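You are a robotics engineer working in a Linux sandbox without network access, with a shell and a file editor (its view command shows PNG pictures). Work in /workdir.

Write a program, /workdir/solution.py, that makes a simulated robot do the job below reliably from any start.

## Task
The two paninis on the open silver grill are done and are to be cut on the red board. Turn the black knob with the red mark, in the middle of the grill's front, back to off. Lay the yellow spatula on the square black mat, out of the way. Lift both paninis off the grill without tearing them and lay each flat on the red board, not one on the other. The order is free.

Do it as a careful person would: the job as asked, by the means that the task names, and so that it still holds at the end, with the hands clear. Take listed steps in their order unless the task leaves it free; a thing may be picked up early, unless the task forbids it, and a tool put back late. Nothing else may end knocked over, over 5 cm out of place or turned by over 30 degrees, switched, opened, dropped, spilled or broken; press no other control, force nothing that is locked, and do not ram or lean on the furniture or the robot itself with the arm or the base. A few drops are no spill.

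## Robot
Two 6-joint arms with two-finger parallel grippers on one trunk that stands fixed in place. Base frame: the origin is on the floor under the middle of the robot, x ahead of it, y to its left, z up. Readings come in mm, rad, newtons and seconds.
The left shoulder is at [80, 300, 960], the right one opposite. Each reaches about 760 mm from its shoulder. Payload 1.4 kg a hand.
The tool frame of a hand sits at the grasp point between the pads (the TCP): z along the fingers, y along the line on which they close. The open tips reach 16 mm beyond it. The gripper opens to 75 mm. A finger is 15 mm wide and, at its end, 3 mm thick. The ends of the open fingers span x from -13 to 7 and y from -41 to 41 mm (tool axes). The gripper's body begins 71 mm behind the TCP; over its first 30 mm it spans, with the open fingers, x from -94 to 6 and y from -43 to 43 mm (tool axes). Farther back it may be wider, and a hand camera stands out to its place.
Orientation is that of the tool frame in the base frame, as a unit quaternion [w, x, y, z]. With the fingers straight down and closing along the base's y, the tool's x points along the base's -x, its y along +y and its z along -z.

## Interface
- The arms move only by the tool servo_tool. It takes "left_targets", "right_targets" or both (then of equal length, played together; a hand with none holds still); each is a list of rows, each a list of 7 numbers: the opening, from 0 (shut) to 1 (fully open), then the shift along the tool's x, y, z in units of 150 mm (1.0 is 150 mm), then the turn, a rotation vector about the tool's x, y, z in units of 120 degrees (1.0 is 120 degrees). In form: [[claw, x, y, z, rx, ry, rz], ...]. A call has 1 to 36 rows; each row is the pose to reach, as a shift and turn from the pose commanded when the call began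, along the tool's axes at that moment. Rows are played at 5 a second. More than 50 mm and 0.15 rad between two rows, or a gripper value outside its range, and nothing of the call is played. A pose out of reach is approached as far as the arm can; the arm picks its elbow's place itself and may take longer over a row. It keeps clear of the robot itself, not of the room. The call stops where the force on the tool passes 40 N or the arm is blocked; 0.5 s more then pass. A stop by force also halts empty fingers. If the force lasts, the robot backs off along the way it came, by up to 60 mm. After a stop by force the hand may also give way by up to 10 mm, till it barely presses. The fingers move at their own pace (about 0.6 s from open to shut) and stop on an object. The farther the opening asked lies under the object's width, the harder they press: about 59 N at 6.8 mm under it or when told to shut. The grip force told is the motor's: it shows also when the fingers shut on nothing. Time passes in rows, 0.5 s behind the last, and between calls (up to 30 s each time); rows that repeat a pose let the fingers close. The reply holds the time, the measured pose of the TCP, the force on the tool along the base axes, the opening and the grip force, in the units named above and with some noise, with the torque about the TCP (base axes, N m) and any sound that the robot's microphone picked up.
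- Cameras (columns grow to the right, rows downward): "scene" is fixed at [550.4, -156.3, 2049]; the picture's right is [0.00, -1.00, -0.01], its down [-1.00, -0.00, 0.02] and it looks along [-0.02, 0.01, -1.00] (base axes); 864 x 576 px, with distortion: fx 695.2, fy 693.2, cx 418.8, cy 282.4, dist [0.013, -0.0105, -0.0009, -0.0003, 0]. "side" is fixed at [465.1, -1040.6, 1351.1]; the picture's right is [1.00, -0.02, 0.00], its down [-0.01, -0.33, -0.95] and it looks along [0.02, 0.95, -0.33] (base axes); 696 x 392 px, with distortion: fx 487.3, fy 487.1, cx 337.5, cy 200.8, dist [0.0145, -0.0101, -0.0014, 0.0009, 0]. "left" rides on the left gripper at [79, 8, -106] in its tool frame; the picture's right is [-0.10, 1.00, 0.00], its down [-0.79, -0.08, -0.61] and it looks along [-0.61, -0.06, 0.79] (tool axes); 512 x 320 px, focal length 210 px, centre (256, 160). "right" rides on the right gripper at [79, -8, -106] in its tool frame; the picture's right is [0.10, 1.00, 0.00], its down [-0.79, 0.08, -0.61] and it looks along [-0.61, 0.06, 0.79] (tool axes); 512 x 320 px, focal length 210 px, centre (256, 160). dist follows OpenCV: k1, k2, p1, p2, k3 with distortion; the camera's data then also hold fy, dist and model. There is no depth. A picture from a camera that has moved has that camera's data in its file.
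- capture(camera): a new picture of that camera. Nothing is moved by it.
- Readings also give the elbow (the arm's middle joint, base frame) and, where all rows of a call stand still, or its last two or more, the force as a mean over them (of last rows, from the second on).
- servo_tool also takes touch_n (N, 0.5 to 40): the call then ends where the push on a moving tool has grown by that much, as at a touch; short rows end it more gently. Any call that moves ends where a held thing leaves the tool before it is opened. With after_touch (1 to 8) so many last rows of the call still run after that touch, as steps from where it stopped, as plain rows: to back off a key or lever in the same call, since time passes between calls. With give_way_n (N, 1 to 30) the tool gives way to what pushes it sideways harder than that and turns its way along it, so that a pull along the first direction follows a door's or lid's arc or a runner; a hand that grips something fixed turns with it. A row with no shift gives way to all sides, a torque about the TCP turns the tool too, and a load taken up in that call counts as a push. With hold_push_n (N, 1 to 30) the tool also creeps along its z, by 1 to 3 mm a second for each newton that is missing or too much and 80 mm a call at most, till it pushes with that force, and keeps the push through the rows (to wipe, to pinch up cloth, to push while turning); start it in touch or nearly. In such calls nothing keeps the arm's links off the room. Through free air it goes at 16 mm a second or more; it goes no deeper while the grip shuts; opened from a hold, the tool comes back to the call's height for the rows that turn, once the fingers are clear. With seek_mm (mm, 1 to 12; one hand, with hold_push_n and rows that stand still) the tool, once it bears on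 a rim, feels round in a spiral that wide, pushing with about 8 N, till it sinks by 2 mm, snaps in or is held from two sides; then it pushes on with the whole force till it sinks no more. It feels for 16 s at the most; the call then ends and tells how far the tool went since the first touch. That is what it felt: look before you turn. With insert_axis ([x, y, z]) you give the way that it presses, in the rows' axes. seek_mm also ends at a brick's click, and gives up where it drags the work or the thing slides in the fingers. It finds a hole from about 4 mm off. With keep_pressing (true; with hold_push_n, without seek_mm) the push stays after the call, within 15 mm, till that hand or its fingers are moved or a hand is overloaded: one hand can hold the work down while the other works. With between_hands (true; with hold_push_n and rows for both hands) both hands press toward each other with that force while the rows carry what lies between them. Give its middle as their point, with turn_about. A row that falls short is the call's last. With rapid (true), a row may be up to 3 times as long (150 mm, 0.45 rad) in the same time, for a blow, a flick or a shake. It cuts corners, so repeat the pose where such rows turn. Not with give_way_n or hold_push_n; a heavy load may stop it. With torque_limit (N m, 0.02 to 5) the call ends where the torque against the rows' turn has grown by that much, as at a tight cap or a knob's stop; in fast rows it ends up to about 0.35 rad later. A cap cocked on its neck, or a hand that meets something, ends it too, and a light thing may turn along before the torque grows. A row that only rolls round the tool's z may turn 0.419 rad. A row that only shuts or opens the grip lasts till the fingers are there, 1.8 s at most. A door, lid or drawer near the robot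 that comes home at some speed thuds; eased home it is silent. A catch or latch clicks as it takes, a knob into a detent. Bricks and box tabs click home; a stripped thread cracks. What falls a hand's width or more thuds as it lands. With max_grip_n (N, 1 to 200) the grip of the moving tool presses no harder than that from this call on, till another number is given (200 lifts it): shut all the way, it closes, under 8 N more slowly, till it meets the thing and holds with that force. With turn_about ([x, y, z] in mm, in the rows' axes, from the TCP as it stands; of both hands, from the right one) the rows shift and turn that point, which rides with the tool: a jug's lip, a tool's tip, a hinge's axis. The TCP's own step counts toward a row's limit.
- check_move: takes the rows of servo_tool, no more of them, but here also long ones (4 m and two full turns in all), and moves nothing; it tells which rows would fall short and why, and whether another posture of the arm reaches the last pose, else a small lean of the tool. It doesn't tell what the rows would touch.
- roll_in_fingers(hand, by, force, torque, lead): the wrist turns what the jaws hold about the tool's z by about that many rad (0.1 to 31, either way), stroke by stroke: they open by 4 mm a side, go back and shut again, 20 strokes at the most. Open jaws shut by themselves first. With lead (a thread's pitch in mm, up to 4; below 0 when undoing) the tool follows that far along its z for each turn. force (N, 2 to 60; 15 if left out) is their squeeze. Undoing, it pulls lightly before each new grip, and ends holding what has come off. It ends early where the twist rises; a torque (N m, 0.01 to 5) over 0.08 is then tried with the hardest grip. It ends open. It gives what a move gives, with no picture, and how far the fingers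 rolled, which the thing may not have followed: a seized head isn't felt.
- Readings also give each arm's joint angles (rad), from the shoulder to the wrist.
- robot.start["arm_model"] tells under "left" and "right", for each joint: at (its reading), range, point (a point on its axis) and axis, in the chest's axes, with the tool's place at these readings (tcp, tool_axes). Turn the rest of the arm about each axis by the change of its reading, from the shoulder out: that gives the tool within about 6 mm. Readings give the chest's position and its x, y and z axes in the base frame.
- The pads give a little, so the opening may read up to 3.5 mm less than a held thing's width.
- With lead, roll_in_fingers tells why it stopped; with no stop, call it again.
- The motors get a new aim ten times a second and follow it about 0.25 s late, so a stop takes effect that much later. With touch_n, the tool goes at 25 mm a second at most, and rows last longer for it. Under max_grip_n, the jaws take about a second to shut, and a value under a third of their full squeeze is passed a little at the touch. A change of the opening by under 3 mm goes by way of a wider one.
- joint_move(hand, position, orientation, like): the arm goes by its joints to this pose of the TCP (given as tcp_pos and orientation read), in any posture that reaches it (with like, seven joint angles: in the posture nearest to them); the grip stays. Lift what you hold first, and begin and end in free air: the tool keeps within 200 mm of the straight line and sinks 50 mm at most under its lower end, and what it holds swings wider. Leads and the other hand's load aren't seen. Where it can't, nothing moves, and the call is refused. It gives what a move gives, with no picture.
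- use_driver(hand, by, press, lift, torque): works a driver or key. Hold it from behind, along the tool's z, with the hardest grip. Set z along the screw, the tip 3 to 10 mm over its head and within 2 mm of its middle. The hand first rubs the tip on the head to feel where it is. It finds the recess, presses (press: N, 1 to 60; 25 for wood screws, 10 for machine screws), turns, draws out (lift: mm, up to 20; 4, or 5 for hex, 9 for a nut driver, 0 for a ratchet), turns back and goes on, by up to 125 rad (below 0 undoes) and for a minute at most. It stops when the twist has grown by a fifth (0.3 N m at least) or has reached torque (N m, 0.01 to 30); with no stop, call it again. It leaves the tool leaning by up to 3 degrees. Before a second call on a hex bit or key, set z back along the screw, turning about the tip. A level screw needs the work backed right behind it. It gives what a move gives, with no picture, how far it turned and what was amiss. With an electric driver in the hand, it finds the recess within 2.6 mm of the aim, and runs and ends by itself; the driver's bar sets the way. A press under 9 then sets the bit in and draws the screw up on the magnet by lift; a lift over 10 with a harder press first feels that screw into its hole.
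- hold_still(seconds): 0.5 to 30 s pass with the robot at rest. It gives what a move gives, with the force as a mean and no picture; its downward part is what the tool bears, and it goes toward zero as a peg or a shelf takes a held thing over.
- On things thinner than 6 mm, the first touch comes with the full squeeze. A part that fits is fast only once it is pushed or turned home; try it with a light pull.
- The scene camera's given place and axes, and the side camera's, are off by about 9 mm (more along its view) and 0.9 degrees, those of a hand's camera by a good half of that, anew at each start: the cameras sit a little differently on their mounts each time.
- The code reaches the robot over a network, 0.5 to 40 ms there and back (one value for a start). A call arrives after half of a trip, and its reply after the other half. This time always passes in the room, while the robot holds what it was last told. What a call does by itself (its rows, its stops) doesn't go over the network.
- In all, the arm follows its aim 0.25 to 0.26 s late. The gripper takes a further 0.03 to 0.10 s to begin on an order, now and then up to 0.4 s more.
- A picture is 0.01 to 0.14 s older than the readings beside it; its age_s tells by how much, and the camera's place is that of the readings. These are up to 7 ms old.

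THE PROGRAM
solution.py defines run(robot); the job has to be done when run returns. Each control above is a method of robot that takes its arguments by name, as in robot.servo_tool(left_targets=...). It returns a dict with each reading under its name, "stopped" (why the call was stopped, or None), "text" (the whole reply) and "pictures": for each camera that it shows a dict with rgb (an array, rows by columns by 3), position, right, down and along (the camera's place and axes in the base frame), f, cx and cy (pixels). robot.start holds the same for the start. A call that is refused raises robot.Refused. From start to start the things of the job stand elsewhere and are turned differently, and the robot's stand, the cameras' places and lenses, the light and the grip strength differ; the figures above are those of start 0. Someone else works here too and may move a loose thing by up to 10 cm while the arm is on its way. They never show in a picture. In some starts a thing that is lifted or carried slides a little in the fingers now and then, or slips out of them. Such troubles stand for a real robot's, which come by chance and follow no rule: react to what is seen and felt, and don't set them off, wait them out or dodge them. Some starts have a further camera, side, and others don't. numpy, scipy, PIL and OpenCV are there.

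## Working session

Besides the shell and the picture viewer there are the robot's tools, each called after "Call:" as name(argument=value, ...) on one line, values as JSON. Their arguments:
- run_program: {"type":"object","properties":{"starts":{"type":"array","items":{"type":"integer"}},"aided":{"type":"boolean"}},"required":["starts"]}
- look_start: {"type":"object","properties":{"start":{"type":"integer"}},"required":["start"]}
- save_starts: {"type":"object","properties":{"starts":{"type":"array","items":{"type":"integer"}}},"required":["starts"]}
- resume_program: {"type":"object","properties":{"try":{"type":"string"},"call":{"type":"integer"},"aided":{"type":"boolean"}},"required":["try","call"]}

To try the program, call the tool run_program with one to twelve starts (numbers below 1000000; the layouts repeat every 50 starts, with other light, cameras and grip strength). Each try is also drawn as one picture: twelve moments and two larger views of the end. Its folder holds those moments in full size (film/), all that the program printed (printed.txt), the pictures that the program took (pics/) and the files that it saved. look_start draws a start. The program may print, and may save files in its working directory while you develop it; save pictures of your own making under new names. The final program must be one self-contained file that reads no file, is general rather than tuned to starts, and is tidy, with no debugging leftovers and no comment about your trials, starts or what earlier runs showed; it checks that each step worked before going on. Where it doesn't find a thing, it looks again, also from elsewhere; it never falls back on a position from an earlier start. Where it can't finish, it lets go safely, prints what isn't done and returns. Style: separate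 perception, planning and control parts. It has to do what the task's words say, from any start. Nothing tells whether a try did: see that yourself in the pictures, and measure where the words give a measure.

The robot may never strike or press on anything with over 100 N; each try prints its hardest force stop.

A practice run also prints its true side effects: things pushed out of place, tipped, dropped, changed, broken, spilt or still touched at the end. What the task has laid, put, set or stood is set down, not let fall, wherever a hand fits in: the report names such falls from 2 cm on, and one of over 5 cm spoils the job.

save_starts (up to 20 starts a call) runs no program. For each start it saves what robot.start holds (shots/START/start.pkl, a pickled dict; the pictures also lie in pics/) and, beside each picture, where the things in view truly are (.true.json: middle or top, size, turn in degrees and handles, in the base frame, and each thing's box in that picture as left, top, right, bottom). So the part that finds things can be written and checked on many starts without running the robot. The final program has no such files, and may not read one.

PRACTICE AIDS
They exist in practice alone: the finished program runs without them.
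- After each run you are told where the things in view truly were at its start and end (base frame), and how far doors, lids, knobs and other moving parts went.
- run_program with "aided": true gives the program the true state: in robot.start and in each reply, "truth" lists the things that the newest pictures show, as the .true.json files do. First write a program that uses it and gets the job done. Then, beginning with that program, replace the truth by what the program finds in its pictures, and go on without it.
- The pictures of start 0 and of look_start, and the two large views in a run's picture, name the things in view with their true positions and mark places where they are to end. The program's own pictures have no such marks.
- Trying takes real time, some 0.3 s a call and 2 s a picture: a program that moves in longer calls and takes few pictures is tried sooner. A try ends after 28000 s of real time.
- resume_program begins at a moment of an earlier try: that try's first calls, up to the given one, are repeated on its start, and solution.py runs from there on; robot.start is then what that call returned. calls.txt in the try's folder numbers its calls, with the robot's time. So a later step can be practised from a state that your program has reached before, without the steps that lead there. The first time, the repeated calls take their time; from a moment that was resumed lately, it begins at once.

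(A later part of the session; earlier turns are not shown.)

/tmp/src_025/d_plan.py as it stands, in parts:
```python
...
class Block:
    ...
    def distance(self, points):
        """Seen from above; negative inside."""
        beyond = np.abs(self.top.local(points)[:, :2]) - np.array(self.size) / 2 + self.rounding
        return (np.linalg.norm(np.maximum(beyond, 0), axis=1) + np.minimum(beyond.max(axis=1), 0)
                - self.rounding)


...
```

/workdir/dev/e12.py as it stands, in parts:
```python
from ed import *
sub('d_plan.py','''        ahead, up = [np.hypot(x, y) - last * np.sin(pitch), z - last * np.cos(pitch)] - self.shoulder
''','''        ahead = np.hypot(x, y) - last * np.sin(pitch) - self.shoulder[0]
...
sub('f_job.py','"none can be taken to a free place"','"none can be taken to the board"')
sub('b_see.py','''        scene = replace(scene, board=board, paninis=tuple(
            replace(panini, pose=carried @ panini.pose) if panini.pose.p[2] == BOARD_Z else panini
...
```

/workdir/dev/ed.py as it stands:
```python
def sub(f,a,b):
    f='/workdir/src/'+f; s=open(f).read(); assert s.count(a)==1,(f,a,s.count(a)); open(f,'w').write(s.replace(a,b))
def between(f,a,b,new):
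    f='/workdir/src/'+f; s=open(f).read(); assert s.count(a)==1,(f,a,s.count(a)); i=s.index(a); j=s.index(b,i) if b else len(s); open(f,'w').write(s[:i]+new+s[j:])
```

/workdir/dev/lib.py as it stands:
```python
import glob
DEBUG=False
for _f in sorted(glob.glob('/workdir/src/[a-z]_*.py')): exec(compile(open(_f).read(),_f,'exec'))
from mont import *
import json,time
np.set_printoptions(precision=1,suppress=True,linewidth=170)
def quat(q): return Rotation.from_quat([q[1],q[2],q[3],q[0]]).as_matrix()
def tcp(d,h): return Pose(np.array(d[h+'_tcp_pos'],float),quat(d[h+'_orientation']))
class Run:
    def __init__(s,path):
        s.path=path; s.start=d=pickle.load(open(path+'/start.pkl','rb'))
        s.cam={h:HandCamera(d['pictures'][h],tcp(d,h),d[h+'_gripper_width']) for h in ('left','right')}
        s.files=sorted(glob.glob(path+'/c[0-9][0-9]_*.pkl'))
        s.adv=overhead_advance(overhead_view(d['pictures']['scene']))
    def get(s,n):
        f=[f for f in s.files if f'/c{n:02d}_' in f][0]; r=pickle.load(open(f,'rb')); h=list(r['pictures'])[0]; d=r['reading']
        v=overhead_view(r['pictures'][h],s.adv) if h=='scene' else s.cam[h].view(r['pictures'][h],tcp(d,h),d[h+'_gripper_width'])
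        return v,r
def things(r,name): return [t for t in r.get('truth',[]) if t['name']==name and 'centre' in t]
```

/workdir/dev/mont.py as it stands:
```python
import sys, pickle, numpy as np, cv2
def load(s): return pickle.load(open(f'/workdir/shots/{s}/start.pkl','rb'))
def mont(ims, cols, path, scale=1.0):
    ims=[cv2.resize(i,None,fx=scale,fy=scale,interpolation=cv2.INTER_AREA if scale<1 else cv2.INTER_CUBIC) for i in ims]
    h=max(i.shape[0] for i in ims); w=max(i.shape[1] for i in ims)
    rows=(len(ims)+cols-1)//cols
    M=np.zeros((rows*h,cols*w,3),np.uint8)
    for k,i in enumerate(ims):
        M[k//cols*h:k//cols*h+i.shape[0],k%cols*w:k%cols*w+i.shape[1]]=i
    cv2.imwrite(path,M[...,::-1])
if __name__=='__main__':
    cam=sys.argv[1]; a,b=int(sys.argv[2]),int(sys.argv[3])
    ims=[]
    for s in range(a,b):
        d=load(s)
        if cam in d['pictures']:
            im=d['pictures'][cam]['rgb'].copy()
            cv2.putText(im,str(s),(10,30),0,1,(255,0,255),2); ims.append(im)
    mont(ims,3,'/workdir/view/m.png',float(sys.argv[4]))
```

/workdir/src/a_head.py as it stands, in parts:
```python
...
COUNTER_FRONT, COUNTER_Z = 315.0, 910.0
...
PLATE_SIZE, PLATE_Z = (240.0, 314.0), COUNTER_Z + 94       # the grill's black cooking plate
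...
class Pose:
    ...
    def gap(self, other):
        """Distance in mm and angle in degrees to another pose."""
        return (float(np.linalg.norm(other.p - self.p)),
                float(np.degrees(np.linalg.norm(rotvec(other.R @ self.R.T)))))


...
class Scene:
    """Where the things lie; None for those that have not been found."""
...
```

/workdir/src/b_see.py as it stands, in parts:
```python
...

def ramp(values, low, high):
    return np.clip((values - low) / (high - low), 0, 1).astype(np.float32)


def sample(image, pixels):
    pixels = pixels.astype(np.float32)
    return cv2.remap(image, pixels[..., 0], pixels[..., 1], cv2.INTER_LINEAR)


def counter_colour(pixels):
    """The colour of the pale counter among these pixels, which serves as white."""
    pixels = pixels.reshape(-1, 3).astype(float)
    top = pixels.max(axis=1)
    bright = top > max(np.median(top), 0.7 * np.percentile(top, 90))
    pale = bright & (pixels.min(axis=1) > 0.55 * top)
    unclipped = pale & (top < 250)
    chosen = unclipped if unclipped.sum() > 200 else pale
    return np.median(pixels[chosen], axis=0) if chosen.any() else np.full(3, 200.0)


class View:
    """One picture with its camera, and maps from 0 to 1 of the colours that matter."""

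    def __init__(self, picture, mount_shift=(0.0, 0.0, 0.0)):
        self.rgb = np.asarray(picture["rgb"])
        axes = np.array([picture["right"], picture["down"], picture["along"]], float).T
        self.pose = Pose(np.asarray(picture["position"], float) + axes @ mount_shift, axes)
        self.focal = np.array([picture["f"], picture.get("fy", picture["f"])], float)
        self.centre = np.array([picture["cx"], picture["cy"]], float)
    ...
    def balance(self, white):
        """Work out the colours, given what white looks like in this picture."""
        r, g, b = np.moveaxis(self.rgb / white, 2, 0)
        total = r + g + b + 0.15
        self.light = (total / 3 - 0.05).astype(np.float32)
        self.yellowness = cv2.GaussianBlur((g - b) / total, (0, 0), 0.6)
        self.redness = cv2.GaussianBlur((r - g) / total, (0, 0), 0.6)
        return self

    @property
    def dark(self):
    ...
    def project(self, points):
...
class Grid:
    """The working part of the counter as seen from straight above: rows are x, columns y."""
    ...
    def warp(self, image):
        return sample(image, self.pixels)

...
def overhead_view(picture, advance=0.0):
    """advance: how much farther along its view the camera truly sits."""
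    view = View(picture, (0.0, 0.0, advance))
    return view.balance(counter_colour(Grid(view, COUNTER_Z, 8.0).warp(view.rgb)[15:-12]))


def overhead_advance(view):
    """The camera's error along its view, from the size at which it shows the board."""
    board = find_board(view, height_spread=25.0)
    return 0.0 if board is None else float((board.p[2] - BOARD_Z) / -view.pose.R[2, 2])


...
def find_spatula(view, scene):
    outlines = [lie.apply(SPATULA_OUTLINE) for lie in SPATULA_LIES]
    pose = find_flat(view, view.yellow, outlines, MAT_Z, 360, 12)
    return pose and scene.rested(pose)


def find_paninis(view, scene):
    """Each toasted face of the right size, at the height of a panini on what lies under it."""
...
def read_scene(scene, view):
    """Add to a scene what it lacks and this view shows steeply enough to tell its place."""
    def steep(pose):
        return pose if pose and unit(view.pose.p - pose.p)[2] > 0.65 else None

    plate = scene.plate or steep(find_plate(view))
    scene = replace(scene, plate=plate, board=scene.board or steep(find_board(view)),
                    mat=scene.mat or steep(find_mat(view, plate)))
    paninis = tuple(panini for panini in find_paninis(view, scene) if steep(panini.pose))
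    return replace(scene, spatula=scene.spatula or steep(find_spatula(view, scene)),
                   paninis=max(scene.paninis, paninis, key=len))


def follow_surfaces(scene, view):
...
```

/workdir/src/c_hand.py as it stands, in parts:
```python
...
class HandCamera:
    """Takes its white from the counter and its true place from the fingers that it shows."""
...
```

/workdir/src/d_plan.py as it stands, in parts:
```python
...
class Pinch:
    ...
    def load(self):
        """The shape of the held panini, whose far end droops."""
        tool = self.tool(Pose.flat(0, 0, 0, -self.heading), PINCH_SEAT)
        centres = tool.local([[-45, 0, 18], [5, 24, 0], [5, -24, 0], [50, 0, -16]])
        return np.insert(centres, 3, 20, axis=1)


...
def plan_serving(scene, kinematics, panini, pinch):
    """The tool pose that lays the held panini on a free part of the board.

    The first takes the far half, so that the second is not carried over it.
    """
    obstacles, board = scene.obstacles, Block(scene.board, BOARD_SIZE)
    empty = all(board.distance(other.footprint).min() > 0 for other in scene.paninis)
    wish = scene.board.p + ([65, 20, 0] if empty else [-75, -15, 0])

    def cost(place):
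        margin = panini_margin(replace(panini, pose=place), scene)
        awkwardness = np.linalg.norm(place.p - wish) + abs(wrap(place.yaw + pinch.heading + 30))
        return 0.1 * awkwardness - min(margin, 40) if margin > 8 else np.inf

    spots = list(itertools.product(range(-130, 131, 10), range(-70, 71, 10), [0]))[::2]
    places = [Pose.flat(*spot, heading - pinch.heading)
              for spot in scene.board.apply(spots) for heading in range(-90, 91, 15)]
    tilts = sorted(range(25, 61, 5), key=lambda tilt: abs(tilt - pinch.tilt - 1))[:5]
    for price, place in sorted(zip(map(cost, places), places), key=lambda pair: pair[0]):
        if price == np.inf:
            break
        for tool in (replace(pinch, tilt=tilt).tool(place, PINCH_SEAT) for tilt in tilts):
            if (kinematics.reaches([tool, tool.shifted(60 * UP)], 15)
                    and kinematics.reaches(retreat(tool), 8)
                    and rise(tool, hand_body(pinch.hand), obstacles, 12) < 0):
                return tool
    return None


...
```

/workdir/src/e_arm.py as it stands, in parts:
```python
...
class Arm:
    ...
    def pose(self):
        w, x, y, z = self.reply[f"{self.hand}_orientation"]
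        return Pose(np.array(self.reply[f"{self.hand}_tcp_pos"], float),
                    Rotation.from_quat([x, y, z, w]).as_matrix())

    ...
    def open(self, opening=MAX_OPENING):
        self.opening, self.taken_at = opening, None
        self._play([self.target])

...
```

View /workdir/view/a.png

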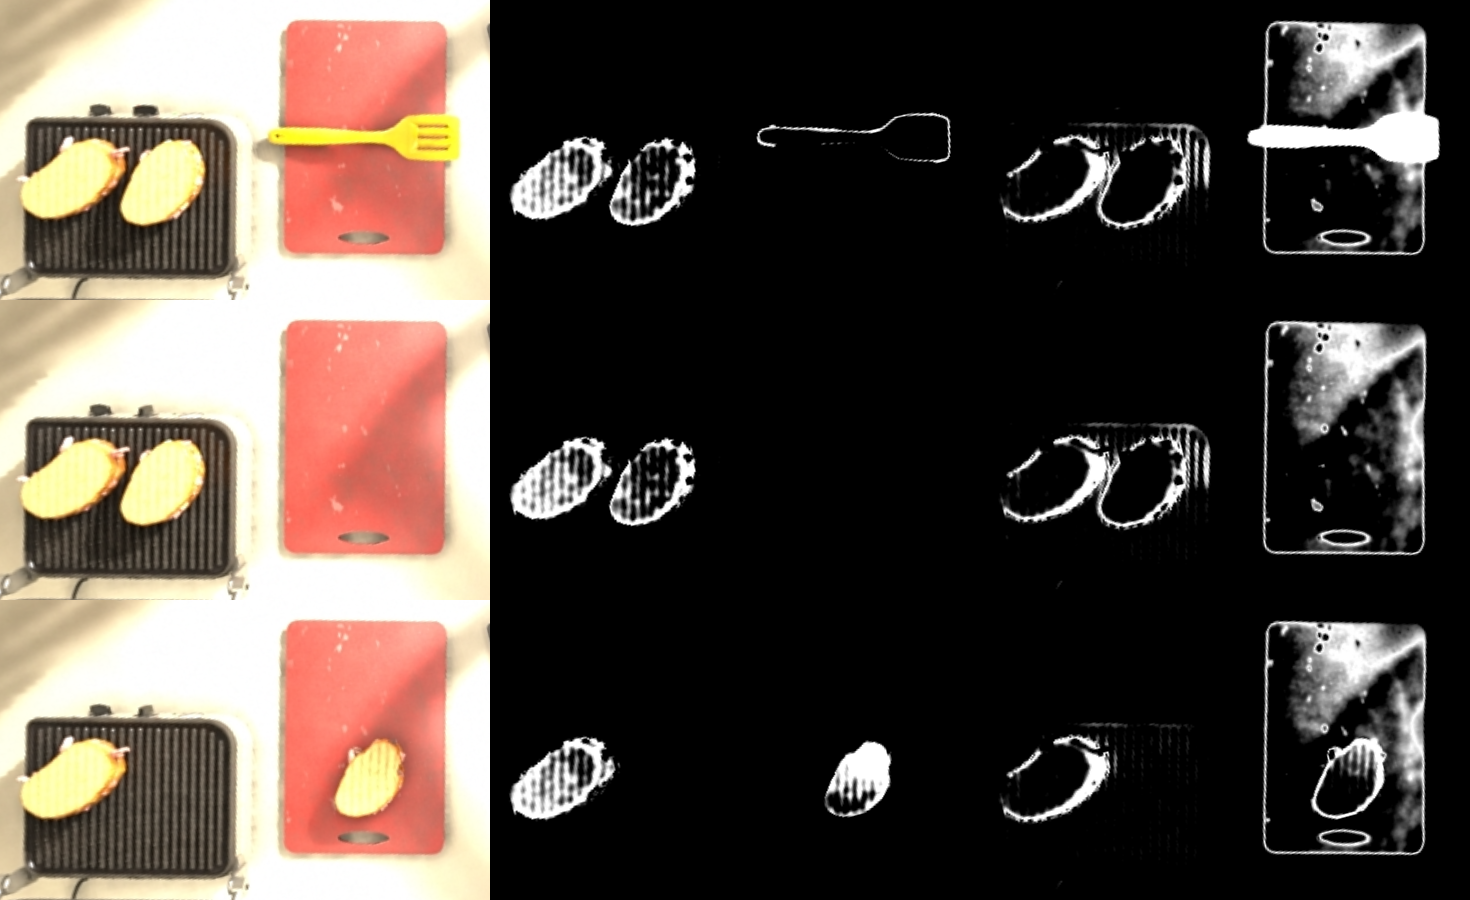

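Call:
save_starts(starts=[213,100,101,102,103,104,105,106,107,108,109,110,111,112,113,114,115,116,117,118])

```text
shots/213: start.pkl, pics/000_scene.true.json, pics/000_right.true.json, pics/000_left.true.json, pics/000_side.true.json
shots/100: start.pkl, pics/000_scene.true.json, pics/000_right.true.json, pics/000_left.true.json, pics/000_side.true.json
shots/101: start.pkl, pics/000_scene.true.json, pics/000_right.true.json, pics/000_left.true.json, pics/000_side.true.json
shots/102: start.pkl, pics/000_scene.true.json, pics/000_right.true.json, pics/000_left.true.json, pics/000_side.true.json
shots/103: start.pkl, pics/000_scene.true.json, pics/000_right.true.json, pics/000_left.true.json, pics/000_side.true.json
shots/104: start.pkl, pics/000_scene.true.json, pics/000_right.true.json, pics/000_left.true.json, pics/000_side.true.json
shots/105: start.pkl, pics/000_scene.true.json, pics/000_right.true.json, pics/000_left.true.json, pics/000_side.true.json
shots/106: start.pkl, pics/000_scene.true.json, pics/000_right.true.json, pics/000_left.true.json, pics/000_side.true.json
shots/107: start.pkl, pics/000_scene.true.json, pics/000_right.true.json, pics/000_left.true.json, pics/000_side.true.json
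shots/108: start.pkl, pics/000_scene.true.json, pics/000_right.true.json, pics/000_left.true.json, pics/000_side.true.json
shots/109: start.pkl, pics/000_scene.true.json, pics/000_right.true.json, pics/000_left.true.json, pics/000_side.true.json
shots/110: start.pkl, pics/000_scene.true.json, pics/000_right.true.json, pics/000_left.true.json, pics/000_side.true.json
shots/111: start.pkl, pics/000_scene.true.json, pics/000_right.true.json, pics/000_left.true.json, pics/000_side.true.json
shots/112: start.pkl, pics/000_scene.true.json, pics/000_right.true.json, pics/000_left.true.json, pics/000_side.true.json
shots/113: start.pkl, pics/000_scene.true.json, pics/000_right.true.json, pics/000_left.true.json, pics/000_side.true.json
shots/114: start.pkl, pics/000_scene.true.json, pics/000_right.true.json, pics/000_left.true.json, pics/000_side.true.json
shots/115: start.pkl, pics/000_scene.true.json, pics/000_right.true.json, pics/000_left.true.json, pics/000_side.true.json
shots/116: start.pkl, pics/000_scene.true.json, pics/000_right.true.json, pics/000_left.true.json, pics/000_side.true.json
shots/117: start.pkl, pics/000_scene.true.json, pics/000_right.true.json, pics/000_left.true.json, pics/000_side.true.json
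shots/118: start.pkl, pics/000_scene.true.json, pics/000_right.true.json, pics/000_left.true.json, pics/000_side.true.json
```

```bash
cd /workdir; du -sh shots runs; df -h /workdir | tail -1
```

```text
472M	shots
4.6G	runs
/dev/vda        252G  6.5G   75G   9% /
```

```bash
cd /workdir/dev; cat > t36.py <<'E'
from lib import *
import sys,os
def truth(s): return json.load(open(f'/workdir/shots/{s}/pics/000_scene.true.json'))['things']
def one(s):
    d=load(s); pic=d['pictures']['scene']; v=View(pic)
    w=counter_colour(Grid(v, COUNTER_Z, 8.0).warp(v.rgb)[15:-12])
    v=overhead_view(pic); sc=read_scene(Scene(),v); T=truth(s)
    b=[t for t in T if t['name']=='high heat spatula'][0]['centre']
    off=(sc.board.p-[550,b[1]+1,921]) if sc.board else np.zeros(3)
    px=[]
    for t in T:
        if t['name']=='panini':
            g=np.array([[x,y,0] for x in range(-20,21,3) for y in range(-20,21,3)])+t['centre']+off+[0,0,20]
            px.append(sample(v.rgb,v.project(g)[None])[0])
    px=np.vstack(px).astype(float); m=px.mean(0); r,g,b=m/w; tot=r+g+b+.15
    hand=[HandCamera(d['pictures'][h],tcp(d,h),d[h+'_gripper_width']).white for h in('left','right')]
    return (s,w,m,(px[:,0]>=252).mean(),(g-b)/tot,(r-g)/tot,tot/3,len(sc.paninis),sc.complete,hand)
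if __name__=='__main__':
    from multiprocessing import Pool
    cv2.setNumThreads(1)
    S=sorted(int(s) for s in os.listdir('/workdir/shots'))
    with Pool(2) as p: R=p.map(one,S)
    pickle.dump(R,open('/tmp/t36.pkl','wb'))
    R.sort(key=lambda r:-r[2].sum())
    for r in R[:14]+R[-6:]+[r for r in R if not r[8]]: print(r[0],r[1].round(),r[2].round(),f"clip {r[3]:.2f} y {r[4]:.3f} r {r[5]:.3f} l {r[6]:.2f}",r[7],r[8])
    print('y',np.percentile([r[4] for r in R],[0,5,50,95,100]).tolist(),'r',np.percentile([r[5] for r in R],[0,5,50,95,100]).tolist())
    H=sorted([(w.tolist(),r[0],h) for r in R for w,h in zip(r[9],'lr')],key=lambda x:-sum(x[0])); print(H[:8],H[-5:])
E
time python3 t36.py
```

```text
213 [237. 216. 177.] [254. 254. 178.] clip 1.00 y 0.051 r -0.031 l 1.14 0 False
101 [224. 210. 186.] [253. 235. 149.] clip 0.72 y 0.099 r 0.003 l 1.07 2 True
106 [228. 207. 170.] [253. 238. 143.] clip 0.73 y 0.096 r -0.013 l 1.08 2 True
87 [223. 205. 182.] [250. 215. 133.] clip 0.57 y 0.104 r 0.024 l 1.02 2 True
112 [225. 200. 168.] [252. 218. 127.] clip 0.69 y 0.108 r 0.010 l 1.04 2 True
13 [227. 206. 174.] [250. 214. 128.] clip 0.60 y 0.102 r 0.021 l 1.01 2 True
16 [219. 198. 175.] [251. 213. 129.] clip 0.63 y 0.109 r 0.023 l 1.04 2 True
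58 [221. 211. 184.] [247. 214. 130.] clip 0.46 y 0.103 r 0.034 l 1.00 2 True
33 [215. 197. 164.] [250. 213. 123.] clip 0.59 y 0.106 r 0.026 l 1.05 2 True
20 [219. 205. 178.] [246. 209. 125.] clip 0.42 y 0.106 r 0.034 l 1.00 2 True
63 [217. 199. 173.] [248. 208. 124.] clip 0.52 y 0.107 r 0.032 l 1.02 2 True
88 [216. 206. 172.] [244. 212. 123.] clip 0.26 y 0.104 r 0.032 l 1.01 2 True
59 [228. 200. 174.] [251. 205. 122.] clip 0.60 y 0.108 r 0.025 l 0.99 2 True
108 [220. 201. 179.] [248. 205. 125.] clip 0.48 y 0.108 r 0.035 l 1.00 2 True
72 [204. 183. 158.] [207. 164.  98.] clip 0.00 y 0.103 r 0.044 l 0.89 2 False
89 [188. 171. 144.] [207. 165.  96.] clip 0.00 y 0.103 r 0.047 l 0.96 2 True
22 [191. 179. 152.] [202. 167.  96.] clip 0.00 y 0.107 r 0.046 l 0.93 2 True
107 [198. 176. 143.] [206. 162.  90.] clip 0.00 y 0.105 r 0.044 l 0.91 2 True
25 [193. 173. 139.] [204. 164.  90.] clip 0.00 y 0.106 r 0.040 l 0.93 2 True
27 [185. 171. 146.] [193. 156.  91.] clip 0.00 y 0.107 r 0.046 l 0.91 2 True
213 [237. 216. 177.] [254. 254. 178.] clip 1.00 y 0.051 r -0.031 l 1.14 0 False
30 [205. 186. 158.] [225. 185. 111.] clip 0.00 y 0.098 r 0.035 l 0.98 2 False
64 [204. 185. 156.] [214. 172.  98.] clip 0.00 y 0.109 r 0.044 l 0.92 2 False
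72 [204. 183. 158.] [207. 164.  98.] clip 0.00 y 0.103 r 0.044 l 0.89 2 False
y [0.05067455319650911, 0.09692561121425175, 0.10267921268111654, 0.10844107129327012, 0.11121030845787828] r [-0.030734717919672867, 0.0230761026499628, 0.039944877249229044, 0.04621266804813423, 0.04688357382450353]
[([255.0, 252.0, 206.0], 23, 'r'), ([255.0, 247.0, 207.0], 111, 'r'), ([243.0, 239.0, 207.0], 20, 'r'), ([238.0, 232.0, 208.0], 34, 'l'), ([233.0, 235.0, 206.0], 78, 'r'), ([239.0, 226.0, 200.0], 32, 'r'), ([219.0, 226.0, 214.0], 26, 'l'), ([245.0, 226.0, 187.0], 13, 'r')] [([191.0, 175.0, 145.0], 114, 'r'), ([184.0, 173.0, 154.0], 27, 'l'), ([179.0, 169.0, 148.0], 113, 'l'), ([153.0, 153.0, 145.0], 77, 'l'), ([153.0, 146.0, 125.0], 50, 'l')]
real	1m7.582s
user	2m7.005s
sys	0m1.588s
```

Call:
save_starts(starts=[119,120,121,122,123,124,125,126,127,128,129,130,131,132,133,134,135,136,137,138])

```text
shots/119: start.pkl, pics/000_scene.true.json, pics/000_right.true.json, pics/000_left.true.json, pics/000_side.true.json
shots/120: start.pkl, pics/000_scene.true.json, pics/000_right.true.json, pics/000_left.true.json, pics/000_side.true.json
shots/121: start.pkl, pics/000_scene.true.json, pics/000_right.true.json, pics/000_left.true.json, pics/000_side.true.json
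shots/122: start.pkl, pics/000_scene.true.json, pics/000_right.true.json, pics/000_left.true.json, pics/000_side.true.json
shots/123: start.pkl, pics/000_scene.true.json, pics/000_right.true.json, pics/000_left.true.json, pics/000_side.true.json
shots/124: start.pkl, pics/000_scene.true.json, pics/000_right.true.json, pics/000_left.true.json, pics/000_side.true.json
shots/125: start.pkl, pics/000_scene.true.json, pics/000_right.true.json, pics/000_left.true.json, pics/000_side.true.json
shots/126: start.pkl, pics/000_scene.true.json, pics/000_right.true.json, pics/000_left.true.json, pics/000_side.true.json
shots/127: start.pkl, pics/000_scene.true.json, pics/000_right.true.json, pics/000_left.true.json, pics/000_side.true.json
shots/128: start.pkl, pics/000_scene.true.json, pics/000_right.true.json, pics/000_left.true.json, pics/000_side.true.json
shots/129: start.pkl, pics/000_scene.true.json, pics/000_right.true.json, pics/000_left.true.json, pics/000_side.true.json
shots/130: start.pkl, pics/000_scene.true.json, pics/000_right.true.json, pics/000_left.true.json, pics/000_side.true.json
shots/131: start.pkl, pics/000_scene.true.json, pics/000_right.true.json, pics/000_left.true.json, pics/000_side.true.json
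shots/132: start.pkl, pics/000_scene.true.json, pics/000_right.true.json, pics/000_left.true.json, pics/000_side.true.json
shots/133: start.pkl, pics/000_scene.true.json, pics/000_right.true.json, pics/000_left.true.json, pics/000_side.true.json
shots/134: start.pkl, pics/000_scene.true.json, pics/000_right.true.json, pics/000_left.true.json, pics/000_side.true.json
shots/135: start.pkl, pics/000_scene.true.json, pics/000_right.true.json, pics/000_left.true.json, pics/000_side.true.json
shots/136: start.pkl, pics/000_scene.true.json, pics/000_right.true.json, pics/000_left.true.json, pics/000_side.true.json
shots/137: start.pkl, pics/000_scene.true.json, pics/000_right.true.json, pics/000_left.true.json, pics/000_side.true.json
shots/138: start.pkl, pics/000_scene.true.json, pics/000_right.true.json, pics/000_left.true.json, pics/000_side.true.json
```

Call:
save_starts(starts=[150,151,152,153,154,155,156,157,158,159,160,161,162,163,164,165,166,167,168,169])

```text
shots/150: start.pkl, pics/000_scene.true.json, pics/000_right.true.json, pics/000_left.true.json, pics/000_side.true.json
shots/151: start.pkl, pics/000_scene.true.json, pics/000_right.true.json, pics/000_left.true.json, pics/000_side.true.json
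shots/152: start.pkl, pics/000_scene.true.json, pics/000_right.true.json, pics/000_left.true.json, pics/000_side.true.json
shots/153: start.pkl, pics/000_scene.true.json, pics/000_right.true.json, pics/000_left.true.json, pics/000_side.true.json
shots/154: start.pkl, pics/000_scene.true.json, pics/000_right.true.json, pics/000_left.true.json, pics/000_side.true.json
shots/155: start.pkl, pics/000_scene.true.json, pics/000_right.true.json, pics/000_left.true.json, pics/000_side.true.json
shots/156: start.pkl, pics/000_scene.true.json, pics/000_right.true.json, pics/000_left.true.json, pics/000_side.true.json
shots/157: start.pkl, pics/000_scene.true.json, pics/000_right.true.json, pics/000_left.true.json, pics/000_side.true.json
shots/158: start.pkl, pics/000_scene.true.json, pics/000_right.true.json, pics/000_left.true.json, pics/000_side.true.json
shots/159: start.pkl, pics/000_scene.true.json, pics/000_right.true.json, pics/000_left.true.json, pics/000_side.true.json
shots/160: start.pkl, pics/000_scene.true.json, pics/000_right.true.json, pics/000_left.true.json, pics/000_side.true.json
shots/161: start.pkl, pics/000_scene.true.json, pics/000_right.true.json, pics/000_left.true.json, pics/000_side.true.json
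shots/162: start.pkl, pics/000_scene.true.json, pics/000_right.true.json, pics/000_left.true.json, pics/000_side.true.json
shots/163: start.pkl, pics/000_scene.true.json, pics/000_right.true.json, pics/000_left.true.json, pics/000_side.true.json
shots/164: start.pkl, pics/000_scene.true.json, pics/000_right.true.json, pics/000_left.true.json, pics/000_side.true.json
shots/165: start.pkl, pics/000_scene.true.json, pics/000_right.true.json, pics/000_left.true.json, pics/000_side.true.json
shots/166: start.pkl, pics/000_scene.true.json, pics/000_right.true.json, pics/000_left.true.json, pics/000_side.true.json
shots/167: start.pkl, pics/000_scene.true.json, pics/000_right.true.json, pics/000_left.true.json, pics/000_side.true.json
shots/168: start.pkl, pics/000_scene.true.json, pics/000_right.true.json, pics/000_left.true.json, pics/000_side.true.json
shots/169: start.pkl, pics/000_scene.true.json, pics/000_right.true.json, pics/000_left.true.json, pics/000_side.true.json
```

Call:
save_starts(starts=[170,171,172,173,174,175,176,177,178,179,180,181,182,183,184,185,186,187,188,189])

```text
shots/170: start.pkl, pics/000_scene.true.json, pics/000_right.true.json, pics/000_left.true.json, pics/000_side.true.json
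shots/171: start.pkl, pics/000_scene.true.json, pics/000_right.true.json, pics/000_left.true.json, pics/000_side.true.json
shots/172: start.pkl, pics/000_scene.true.json, pics/000_right.true.json, pics/000_left.true.json, pics/000_side.true.json
shots/173: start.pkl, pics/000_scene.true.json, pics/000_right.true.json, pics/000_left.true.json, pics/000_side.true.json
shots/174: start.pkl, pics/000_scene.true.json, pics/000_right.true.json, pics/000_left.true.json, pics/000_side.true.json
shots/175: start.pkl, pics/000_scene.true.json, pics/000_right.true.json, pics/000_left.true.json, pics/000_side.true.json
shots/176: start.pkl, pics/000_scene.true.json, pics/000_right.true.json, pics/000_left.true.json, pics/000_side.true.json
shots/177: start.pkl, pics/000_scene.true.json, pics/000_right.true.json, pics/000_left.true.json, pics/000_side.true.json
shots/178: start.pkl, pics/000_scene.true.json, pics/000_right.true.json, pics/000_left.true.json, pics/000_side.true.json
shots/179: start.pkl, pics/000_scene.true.json, pics/000_right.true.json, pics/000_left.true.json, pics/000_side.true.json
shots/180: start.pkl, pics/000_scene.true.json, pics/000_right.true.json, pics/000_left.true.json, pics/000_side.true.json
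shots/181: start.pkl, pics/000_scene.true.json, pics/000_right.true.json, pics/000_left.true.json, pics/000_side.true.json
shots/182: start.pkl, pics/000_scene.true.json, pics/000_right.true.json, pics/000_left.true.json, pics/000_side.true.json
shots/183: start.pkl, pics/000_scene.true.json, pics/000_right.true.json, pics/000_left.true.json, pics/000_side.true.json
shots/184: start.pkl, pics/000_scene.true.json, pics/000_right.true.json, pics/000_left.true.json, pics/000_side.true.json
shots/185: start.pkl, pics/000_scene.true.json, pics/000_right.true.json, pics/000_left.true.json, pics/000_side.true.json
shots/186: start.pkl, pics/000_scene.true.json, pics/000_right.true.json, pics/000_left.true.json, pics/000_side.true.json
shots/187: start.pkl, pics/000_scene.true.json, pics/000_right.true.json, pics/000_left.true.json, pics/000_side.true.json
shots/188: start.pkl, pics/000_scene.true.json, pics/000_right.true.json, pics/000_left.true.json, pics/000_side.true.json
shots/189: start.pkl, pics/000_scene.true.json, pics/000_right.true.json, pics/000_left.true.json, pics/000_side.true.json
```

Call:
save_starts(starts=[220,221,222,223,224,225,226,227,228,229,230,231,232,233,234,235,236,237,238,239])

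```text
shots/220: start.pkl, pics/000_scene.true.json, pics/000_right.true.json, pics/000_left.true.json, pics/000_side.true.json
shots/221: start.pkl, pics/000_scene.true.json, pics/000_right.true.json, pics/000_left.true.json, pics/000_side.true.json
shots/222: start.pkl, pics/000_scene.true.json, pics/000_right.true.json, pics/000_left.true.json, pics/000_side.true.json
shots/223: start.pkl, pics/000_scene.true.json, pics/000_right.true.json, pics/000_left.true.json, pics/000_side.true.json
shots/224: start.pkl, pics/000_scene.true.json, pics/000_right.true.json, pics/000_left.true.json, pics/000_side.true.json
shots/225: start.pkl, pics/000_scene.true.json, pics/000_right.true.json, pics/000_left.true.json, pics/000_side.true.json
shots/226: start.pkl, pics/000_scene.true.json, pics/000_right.true.json, pics/000_left.true.json, pics/000_side.true.json
shots/227: start.pkl, pics/000_scene.true.json, pics/000_right.true.json, pics/000_left.true.json, pics/000_side.true.json
shots/228: start.pkl, pics/000_scene.true.json, pics/000_right.true.json, pics/000_left.true.json, pics/000_side.true.json
shots/229: start.pkl, pics/000_scene.true.json, pics/000_right.true.json, pics/000_left.true.json, pics/000_side.true.json
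shots/230: start.pkl, pics/000_scene.true.json, pics/000_right.true.json, pics/000_left.true.json, pics/000_side.true.json
shots/231: start.pkl, pics/000_scene.true.json, pics/000_right.true.json, pics/000_left.true.json, pics/000_side.true.json
shots/232: start.pkl, pics/000_scene.true.json, pics/000_right.true.json, pics/000_left.true.json, pics/000_side.true.json
shots/233: start.pkl, pics/000_scene.true.json, pics/000_right.true.json, pics/000_left.true.json, pics/000_side.true.json
shots/234: start.pkl, pics/000_scene.true.json, pics/000_right.true.json, pics/000_left.true.json, pics/000_side.true.json
shots/235: start.pkl, pics/000_scene.true.json, pics/000_right.true.json, pics/000_left.true.json, pics/000_side.true.json
shots/236: start.pkl, pics/000_scene.true.json, pics/000_right.true.json, pics/000_left.true.json, pics/000_side.true.json
shots/237: start.pkl, pics/000_scene.true.json, pics/000_right.true.json, pics/000_left.true.json, pics/000_side.true.json
shots/238: start.pkl, pics/000_scene.true.json, pics/000_right.true.json, pics/000_left.true.json, pics/000_side.true.json
shots/239: start.pkl, pics/000_scene.true.json, pics/000_right.true.json, pics/000_left.true.json, pics/000_side.true.json
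```

Call:
save_starts(starts=[250,251,252,253,254,255,256,257,258,259,260,261,262,263,264,265,266,267,268,269])

```text
shots/250: start.pkl, pics/000_scene.true.json, pics/000_right.true.json, pics/000_left.true.json, pics/000_side.true.json
shots/251: start.pkl, pics/000_scene.true.json, pics/000_right.true.json, pics/000_left.true.json, pics/000_side.true.json
shots/252: start.pkl, pics/000_scene.true.json, pics/000_right.true.json, pics/000_left.true.json, pics/000_side.true.json
shots/253: start.pkl, pics/000_scene.true.json, pics/000_right.true.json, pics/000_left.true.json, pics/000_side.true.json
shots/254: start.pkl, pics/000_scene.true.json, pics/000_right.true.json, pics/000_left.true.json, pics/000_side.true.json
shots/255: start.pkl, pics/000_scene.true.json, pics/000_right.true.json, pics/000_left.true.json, pics/000_side.true.json
shots/256: start.pkl, pics/000_scene.true.json, pics/000_right.true.json, pics/000_left.true.json, pics/000_side.true.json
shots/257: start.pkl, pics/000_scene.true.json, pics/000_right.true.json, pics/000_left.true.json, pics/000_side.true.json
shots/258: start.pkl, pics/000_scene.true.json, pics/000_right.true.json, pics/000_left.true.json, pics/000_side.true.json
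shots/259: start.pkl, pics/000_scene.true.json, pics/000_right.true.json, pics/000_left.true.json, pics/000_side.true.json
shots/260: start.pkl, pics/000_scene.true.json, pics/000_right.true.json, pics/000_left.true.json, pics/000_side.true.json
shots/261: start.pkl, pics/000_scene.true.json, pics/000_right.true.json, pics/000_left.true.json, pics/000_side.true.json
shots/262: start.pkl, pics/000_scene.true.json, pics/000_right.true.json, pics/000_left.true.json, pics/000_side.true.json
shots/263: start.pkl, pics/000_scene.true.json, pics/000_right.true.json, pics/000_left.true.json, pics/000_side.true.json
shots/264: start.pkl, pics/000_scene.true.json, pics/000_right.true.json, pics/000_left.true.json, pics/000_side.true.json
shots/265: start.pkl, pics/000_scene.true.json, pics/000_right.true.json, pics/000_left.true.json, pics/000_side.true.json
shots/266: start.pkl, pics/000_scene.true.json, pics/000_right.true.json, pics/000_left.true.json, pics/000_side.true.json
shots/267: start.pkl, pics/000_scene.true.json, pics/000_right.true.json, pics/000_left.true.json, pics/000_side.true.json
shots/268: start.pkl, pics/000_scene.true.json, pics/000_right.true.json, pics/000_left.true.json, pics/000_side.true.json
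shots/269: start.pkl, pics/000_scene.true.json, pics/000_right.true.json, pics/000_left.true.json, pics/000_side.true.json
```

```bash
cd /workdir/dev; time python3 t36.py
```

```text
213 [237. 216. 177.] [254. 254. 178.] clip 1.00 y 0.051 r -0.031 l 1.14 0 False
101 [224. 210. 186.] [253. 235. 149.] clip 0.72 y 0.099 r 0.003 l 1.07 2 True
106 [228. 207. 170.] [253. 238. 143.] clip 0.73 y 0.096 r -0.013 l 1.08 2 True
168 [216. 198. 173.] [252. 232. 145.] clip 0.62 y 0.101 r -0.002 l 1.11 2 True
237 [229. 213. 183.] [253. 234. 141.] clip 0.70 y 0.105 r 0.002 l 1.04 2 True
181 [222. 219. 195.] [247. 228. 150.] clip 0.42 y 0.089 r 0.024 l 1.02 2 True
178 [223. 221. 196.] [245. 218. 136.] clip 0.32 y 0.099 r 0.038 l 0.98 2 True
124 [214. 197. 168.] [251. 216. 131.] clip 0.61 y 0.099 r 0.024 l 1.07 2 True
87 [223. 205. 182.] [250. 215. 133.] clip 0.57 y 0.104 r 0.024 l 1.02 2 True
112 [225. 200. 168.] [252. 218. 127.] clip 0.69 y 0.108 r 0.010 l 1.04 2 True
13 [227. 206. 174.] [250. 214. 128.] clip 0.60 y 0.102 r 0.021 l 1.01 2 True
16 [219. 198. 175.] [251. 213. 129.] clip 0.63 y 0.109 r 0.023 l 1.04 2 True
58 [221. 211. 184.] [247. 214. 130.] clip 0.46 y 0.103 r 0.034 l 1.00 2 True
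222 [216. 197. 166.] [250. 213. 127.] clip 0.57 y 0.101 r 0.024 l 1.05 2 True
121 [206. 185. 156.] [207. 163.  94.] clip 0.00 y 0.105 r 0.046 l 0.88 2 True
107 [198. 176. 143.] [206. 162.  90.] clip 0.00 y 0.105 r 0.044 l 0.91 2 True
25 [193. 173. 139.] [204. 164.  90.] clip 0.00 y 0.106 r 0.040 l 0.93 2 True
27 [185. 171. 146.] [193. 156.  91.] clip 0.00 y 0.107 r 0.046 l 0.91 2 True
251 [174. 164. 141.] [180. 151.  91.] clip 0.00 y 0.101 r 0.041 l 0.92 2 True
187 [141. 125. 104.] [145. 113.  65.] clip 0.00 y 0.106 r 0.045 l 0.90 2 True
213 [237. 216. 177.] [254. 254. 178.] clip 1.00 y 0.051 r -0.031 l 1.14 0 False
30 [205. 186. 158.] [225. 185. 111.] clip 0.00 y 0.098 r 0.035 l 0.98 2 False
64 [204. 185. 156.] [214. 172.  98.] clip 0.00 y 0.109 r 0.044 l 0.92 2 False
72 [204. 183. 158.] [207. 164.  98.] clip 0.00 y 0.103 r 0.044 l 0.89 2 False
y [0.05067455319650911, 0.09672957013500784, 0.10196588124520814, 0.10844107129327012, 0.1118711187970663] r [-0.030734717919672867, 0.023924425510923497, 0.03958545289350206, 0.046160154531600155, 0.048814504451497584]
[([255.0, 255.0, 251.0], 169, 'r'), ([255.0, 255.0, 229.0], 188, 'r'), ([255.0, 254.0, 227.0], 257, 'r'), ([255.0, 253.0, 213.0], 238, 'r'), ([255.0, 252.0, 206.0], 23, 'r'), ([255.0, 247.0, 207.0], 111, 'r'), ([241.0, 236.0, 219.0], 176, 'l'), ([243.0, 239.0, 207.0], 20, 'r')] [([169.0, 165.0, 146.0], 163, 'r'), ([163.0, 160.0, 143.0], 268, 'r'), ([164.0, 155.0, 137.0], 252, 'l'), ([153.0, 153.0, 145.0], 77, 'l'), ([153.0, 146.0, 125.0], 50, 'l')]
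real	2m20.223s
user	4m22.549s
sys	0m3.745s
```

```bash
cd /workdir/dev; python3 - <<'E'
from mont import *
ims=[]
for s,c in ((169,'right'),(188,'right'),(257,'right'),(238,'right'),(163,'right'),(0,'right')):
    im=load(s)['pictures'][c]['rgb'].copy(); cv2.putText(im,str(s),(10,30),0,1,(255,0,255),2); ims.append(im)
mont(ims,3,'/workdir/view/a.png',0.9)
E
```

```text
(no output)
```

View /workdir/view/a.png

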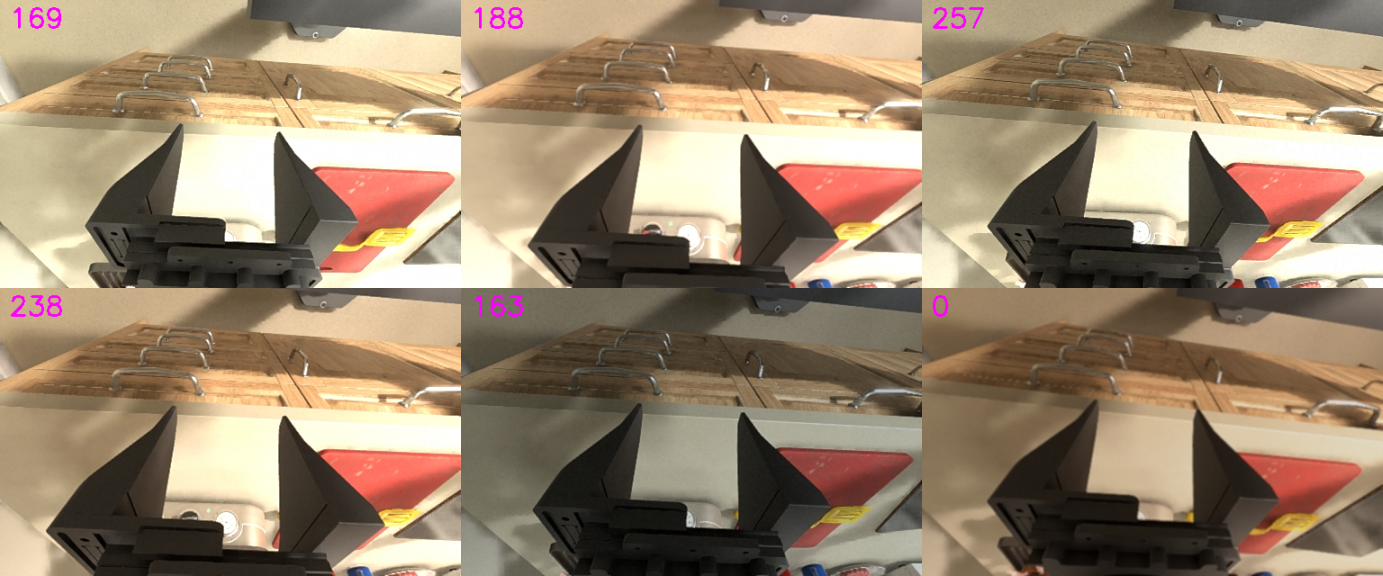

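```bash
cd /workdir/dev; cat > e13.py <<'E'
from ed import *
between('b_see.py','def counter_colour','class View','''def counter_colour(pixels):
    """The colour of the pale counter among these pixels, which serves as white.

    Too much light clips red first and blue last, so the hue comes from the pixels that are
    not clipped and the brightness from the blue of them all.
    """
    pixels = pixels.reshape(-1, 3).astype(float)
    top = pixels.max(axis=1)
    pale = (pixels.min(axis=1) > 0.55 * top) & (top > 0.7 * np.percentile(top, 90))
    unclipped = pale & (top < 250) & (top >= np.median(np.where(top < 250, top, 0)))
    hue = np.median(pixels[unclipped], axis=0) if unclipped.sum() > 30 else WARM_WHITE
    lit = pale & (top >= np.median(top))
    return hue * max(np.median(pixels[lit, 2]) / hue[2], 1) if lit.any() else hue


''')
sub('b_see.py','''def ramp(values''','''WARM_WHITE = np.array([210.0, 193.0, 166.0])


def ramp(values''')
sub('b_see.py','''        """Work out the colours, given what white looks like in this picture."""
        r, g, b = np.moveaxis(self.rgb / white, 2, 0)
''','''        """Work out the colours, given what white looks like in this picture.

        Clipped channels are raised again, so that white stays white and bread stays warm.
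        """
        r, g, b = np.moveaxis(self.rgb / white, 2, 0)
        r_clipped, g_clipped, _ = np.moveaxis(ramp(self.rgb.astype(float), 244, 252), 2, 0)
        g = g + g_clipped * np.maximum(b + np.clip(2.2 * (g - b), 0, 0.42 * b) - g, 0)
        r = r + r_clipped * np.maximum(g + np.clip(0.35 * (g - b), 0, 0.1 * g) - r, 0)
''')
sub('b_see.py','''    paninis = tuple(panini for panini in find_paninis(view, scene) if steep(panini.pose))
    return replace(scene, spatula=scene.spatula or steep(find_spatula(view, scene)),
                   paninis=max(scene.paninis, paninis, key=len))
''','''    paninis = tuple(panini for panini in find_paninis(view, scene) if steep(panini.pose)
                    and all(panini.pose.gap(known.pose)[0] > 60 for known in scene.paninis))
    return replace(scene, spatula=scene.spatula or steep(find_spatula(view, scene)),
                   paninis=(scene.paninis + paninis)[:2])
''')
sub('d_plan.py','''    empty = all(board.distance(other.footprint).min() > 0 for other in scene.paninis)
    wish = scene.board.p + ([65, 20, 0] if empty else [-75, -15, 0])
''','''    first = any(board.distance(other.footprint).min() > 0 for other in scene.paninis)
    wish = scene.board.p + ([65, 20, 0] if first else [-75, -15, 0])
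''')
E
python3 e13.py
cat > t37.py <<'E'
# overhead perception under other exposures: t37.py blue-level n
from lib import *
import sys,os
R={r[0]:r for r in pickle.load(open('/tmp/t36.pkl','rb'))}
def truth(s): return json.load(open(f'/workdir/shots/{s}/pics/000_scene.true.json'))['things']
def one(a):
    s,level=a
    pic=dict(load(s)['pictures']['scene'])
    if level: pic['rgb']=np.clip(pic['rgb']*(level/R[s][2][2]),0,255).astype(np.uint8)
    v=overhead_view(pic,overhead_advance(overhead_view(pic))); sc=read_scene(Scene(),v); T=truth(s)
    tr=lambda n:[t for t in T if t['name']==n and 'centre' in t]
    B=np.array([550,tr('high heat spatula')[0]['centre'][1]+1,921]); off=sc.board.p-B if sc.board else np.zeros(3)
    bad=[]
    def cmp(name,pose):
        if pose is None: bad.append(name+' NONE'); return
        e=min([np.linalg.norm((pose.p-off-t['centre'])[:2]) for t in tr(name)] or [0])
        if e>16: bad.append(f'{name} {e:.0f}')
    cmp('table mat',sc.mat); cmp('high heat spatula',sc.spatula)
    for p in sc.paninis: cmp('panini',p.pose)
    if not sc.board: bad.append('board')
    if not sc.plate or np.linalg.norm((sc.plate.p-off-B-[90,-340,0])[:2])>18: bad.append('plate')
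    n=len(find_paninis(v,sc))
    if n!=2: bad.append(f'paninis {n}')
    return s,bad,[cv2.contourArea(p.outline[:,:2].astype(np.float32)) for p in sc.paninis]
if __name__=='__main__':
    from multiprocessing import Pool
    cv2.setNumThreads(1)
    S=sorted(R)[::int(sys.argv[1])]+[213,187]
    for level in map(int,sys.argv[2:]):
        with Pool(2) as p: out=p.map(one,[(s,level) for s in S])
        A=np.concatenate([o[2] for o in out])
        print(level,len(S),'area',np.percentile(A,[0,5,50,95,100]),[(o[0],o[1]) for o in out if o[1]])
E
time python3 t37.py 6 0 55 150 175 195
```

```text
0 36 area [7988.2 8244.6 8841.9 9253.8 9417.3] [(213, ['paninis 1'])]
55 36 area [ 8042.3  8196.1  8847.7  9204.5 10252.7] [(213, ['paninis 3'])]
150 36 area [ 4661.5  8411.8  9213.   9823.1 10225.2] [(52, ['panini 18']), (122, ['paninis 1']), (169, ['paninis 1']), (213, ['paninis 3'])]
175 36 area [4847.5 5035.  6284.5 9597.9 9724.2] [(0, ['paninis 0']), (6, ['panini 25', 'paninis 1']), (12, ['paninis 0']), (18, ['paninis 0']), (24, ['panini 17']), (30, ['paninis 0']), (36, ['paninis 0']), (52, ['paninis 0']), (58, ['panini 23', 'paninis 1']), (64, ['paninis 0']), (70, ['paninis 0']), (76, ['paninis 0']), (82, ['paninis 0']), (88, ['paninis 0']), (104, ['panini 20', 'paninis 1']), (110, ['paninis 0']), (116, ['paninis 1']), (122, ['paninis 0']), (128, ['panini 30', 'paninis 1']), (134, ['panini 20', 'paninis 1']), (151, ['panini 20', 'paninis 1']), (157, ['paninis 1']), (163, ['paninis 0']), (169, ['paninis 0']), (175, ['panini 26', 'paninis 1']), (187, ['paninis 0']), (222, ['paninis 0']), (228, ['panini 27', 'paninis 1']), (234, ['paninis 0']), (250, ['panini 25', 'paninis 1']), (256, ['paninis 0']), (262, ['panini 18', 'paninis 1']), (213, ['paninis 1']), (187, ['paninis 0'])]Traceback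 (most recent call last):
  File "/workdir/dev/t37.py", line 32, in <module>
    print(level,len(S),'area',np.percentile(A,[0,5,50,95,100]),[(o[0],o[1]) for o in out if o[1]])
                              ~~~~~~~~~~~~~^^^^^^^^^^^^^^^^^^^
    return _quantile_unchecked(
        a, q, axis, out, overwrite_input, method, keepdims, weights)
    return _ureduce(a,
                    func=_quantile_ureduce_func,
    ...<5 lines>...
                    overwrite_input=overwrite_input,
                    method=method)
    r = func(a, **kwargs)
    result = _quantile(arr,
                       quantiles=q,
    ...<2 lines>...
                       out=out,
                       weights=wgt)
    slices_having_nans = np.isnan(arr[-1, ...])
                                  ~~~^^^^^^^^^
IndexError: index -1 is out of bounds for axis 0 with size 0

real	2m11.914s
user	3m53.062s
sys	0m3.654s
```

```bash
cd /workdir/dev; cat > t38.py <<'E'
from t37 import *
rows=[]
for a in sys.argv[1:]:
    s,level=map(int,a.split(':'))
    pic=dict(load(s)['pictures']['scene'])
    if level: pic['rgb']=np.clip(pic['rgb']*(level/R[s][2][2]),0,255).astype(np.uint8)
    v=overhead_view(pic); w=counter_colour(Grid(v, COUNTER_Z, 8.0).warp(v.rgb)[15:-12]); print(s,level,w,(100*w/w[1]).round(),(100*R[s][1]/R[s][1][1]).round())
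    g=Grid(v,PLATE_Z,1.5); cut=lambda a:a[140:380,110:480]
    print(cut(g.warp(v.rgb))[140,150:180:3].tolist())
    rows.append(np.hstack([cut(g.warp(v.rgb))]+[np.dstack([(255*cut(g.warp(m))).astype(np.uint8)]*3) for m in (v.crumb,ramp(v.yellowness,-.05,.2),v.bread)]))
cv2.imwrite('/workdir/view/a.png',np.vstack(rows)[...,::-1])
E
python3 t38.py 213:0 0:175 122:150 12:175
```

```text
213 0 [333.1 300.1 242. ] [111. 100.  81.] [110. 100.  82.]
[[167, 138, 77], [255, 253, 177], [255, 255, 181], [254, 255, 175], [255, 255, 186], [255, 255, 187], [253, 254, 176], [255, 255, 187], [255, 255, 193], [254, 254, 182]]
0 175 [372.8 321.8 255. ] [116. 100.  79.] [110. 100.  84.]
[[134, 70, 21], [255, 255, 158], [255, 252, 145], [255, 255, 219], [255, 255, 185], [255, 255, 160], [255, 255, 187], [255, 255, 206], [255, 255, 165], [255, 255, 196]]
122 150 [342.4 305.  230. ] [112. 100.  75.] [108. 100.  80.]
[[35, 20, 12], [76, 41, 7], [255, 238, 133], [255, 230, 115], [255, 255, 159], [255, 255, 147], [255, 225, 114], [255, 255, 163], [255, 255, 160], [255, 239, 129]]
12 175 [377.3 324.9 255. ] [116. 100.  78.] [112. 100.  85.]
[[29, 17, 8], [60, 33, 9], [211, 144, 70], [255, 255, 171], [255, 254, 141], [255, 255, 203], [255, 255, 196], [255, 255, 159], [255, 255, 186], [255, 255, 192]]
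```

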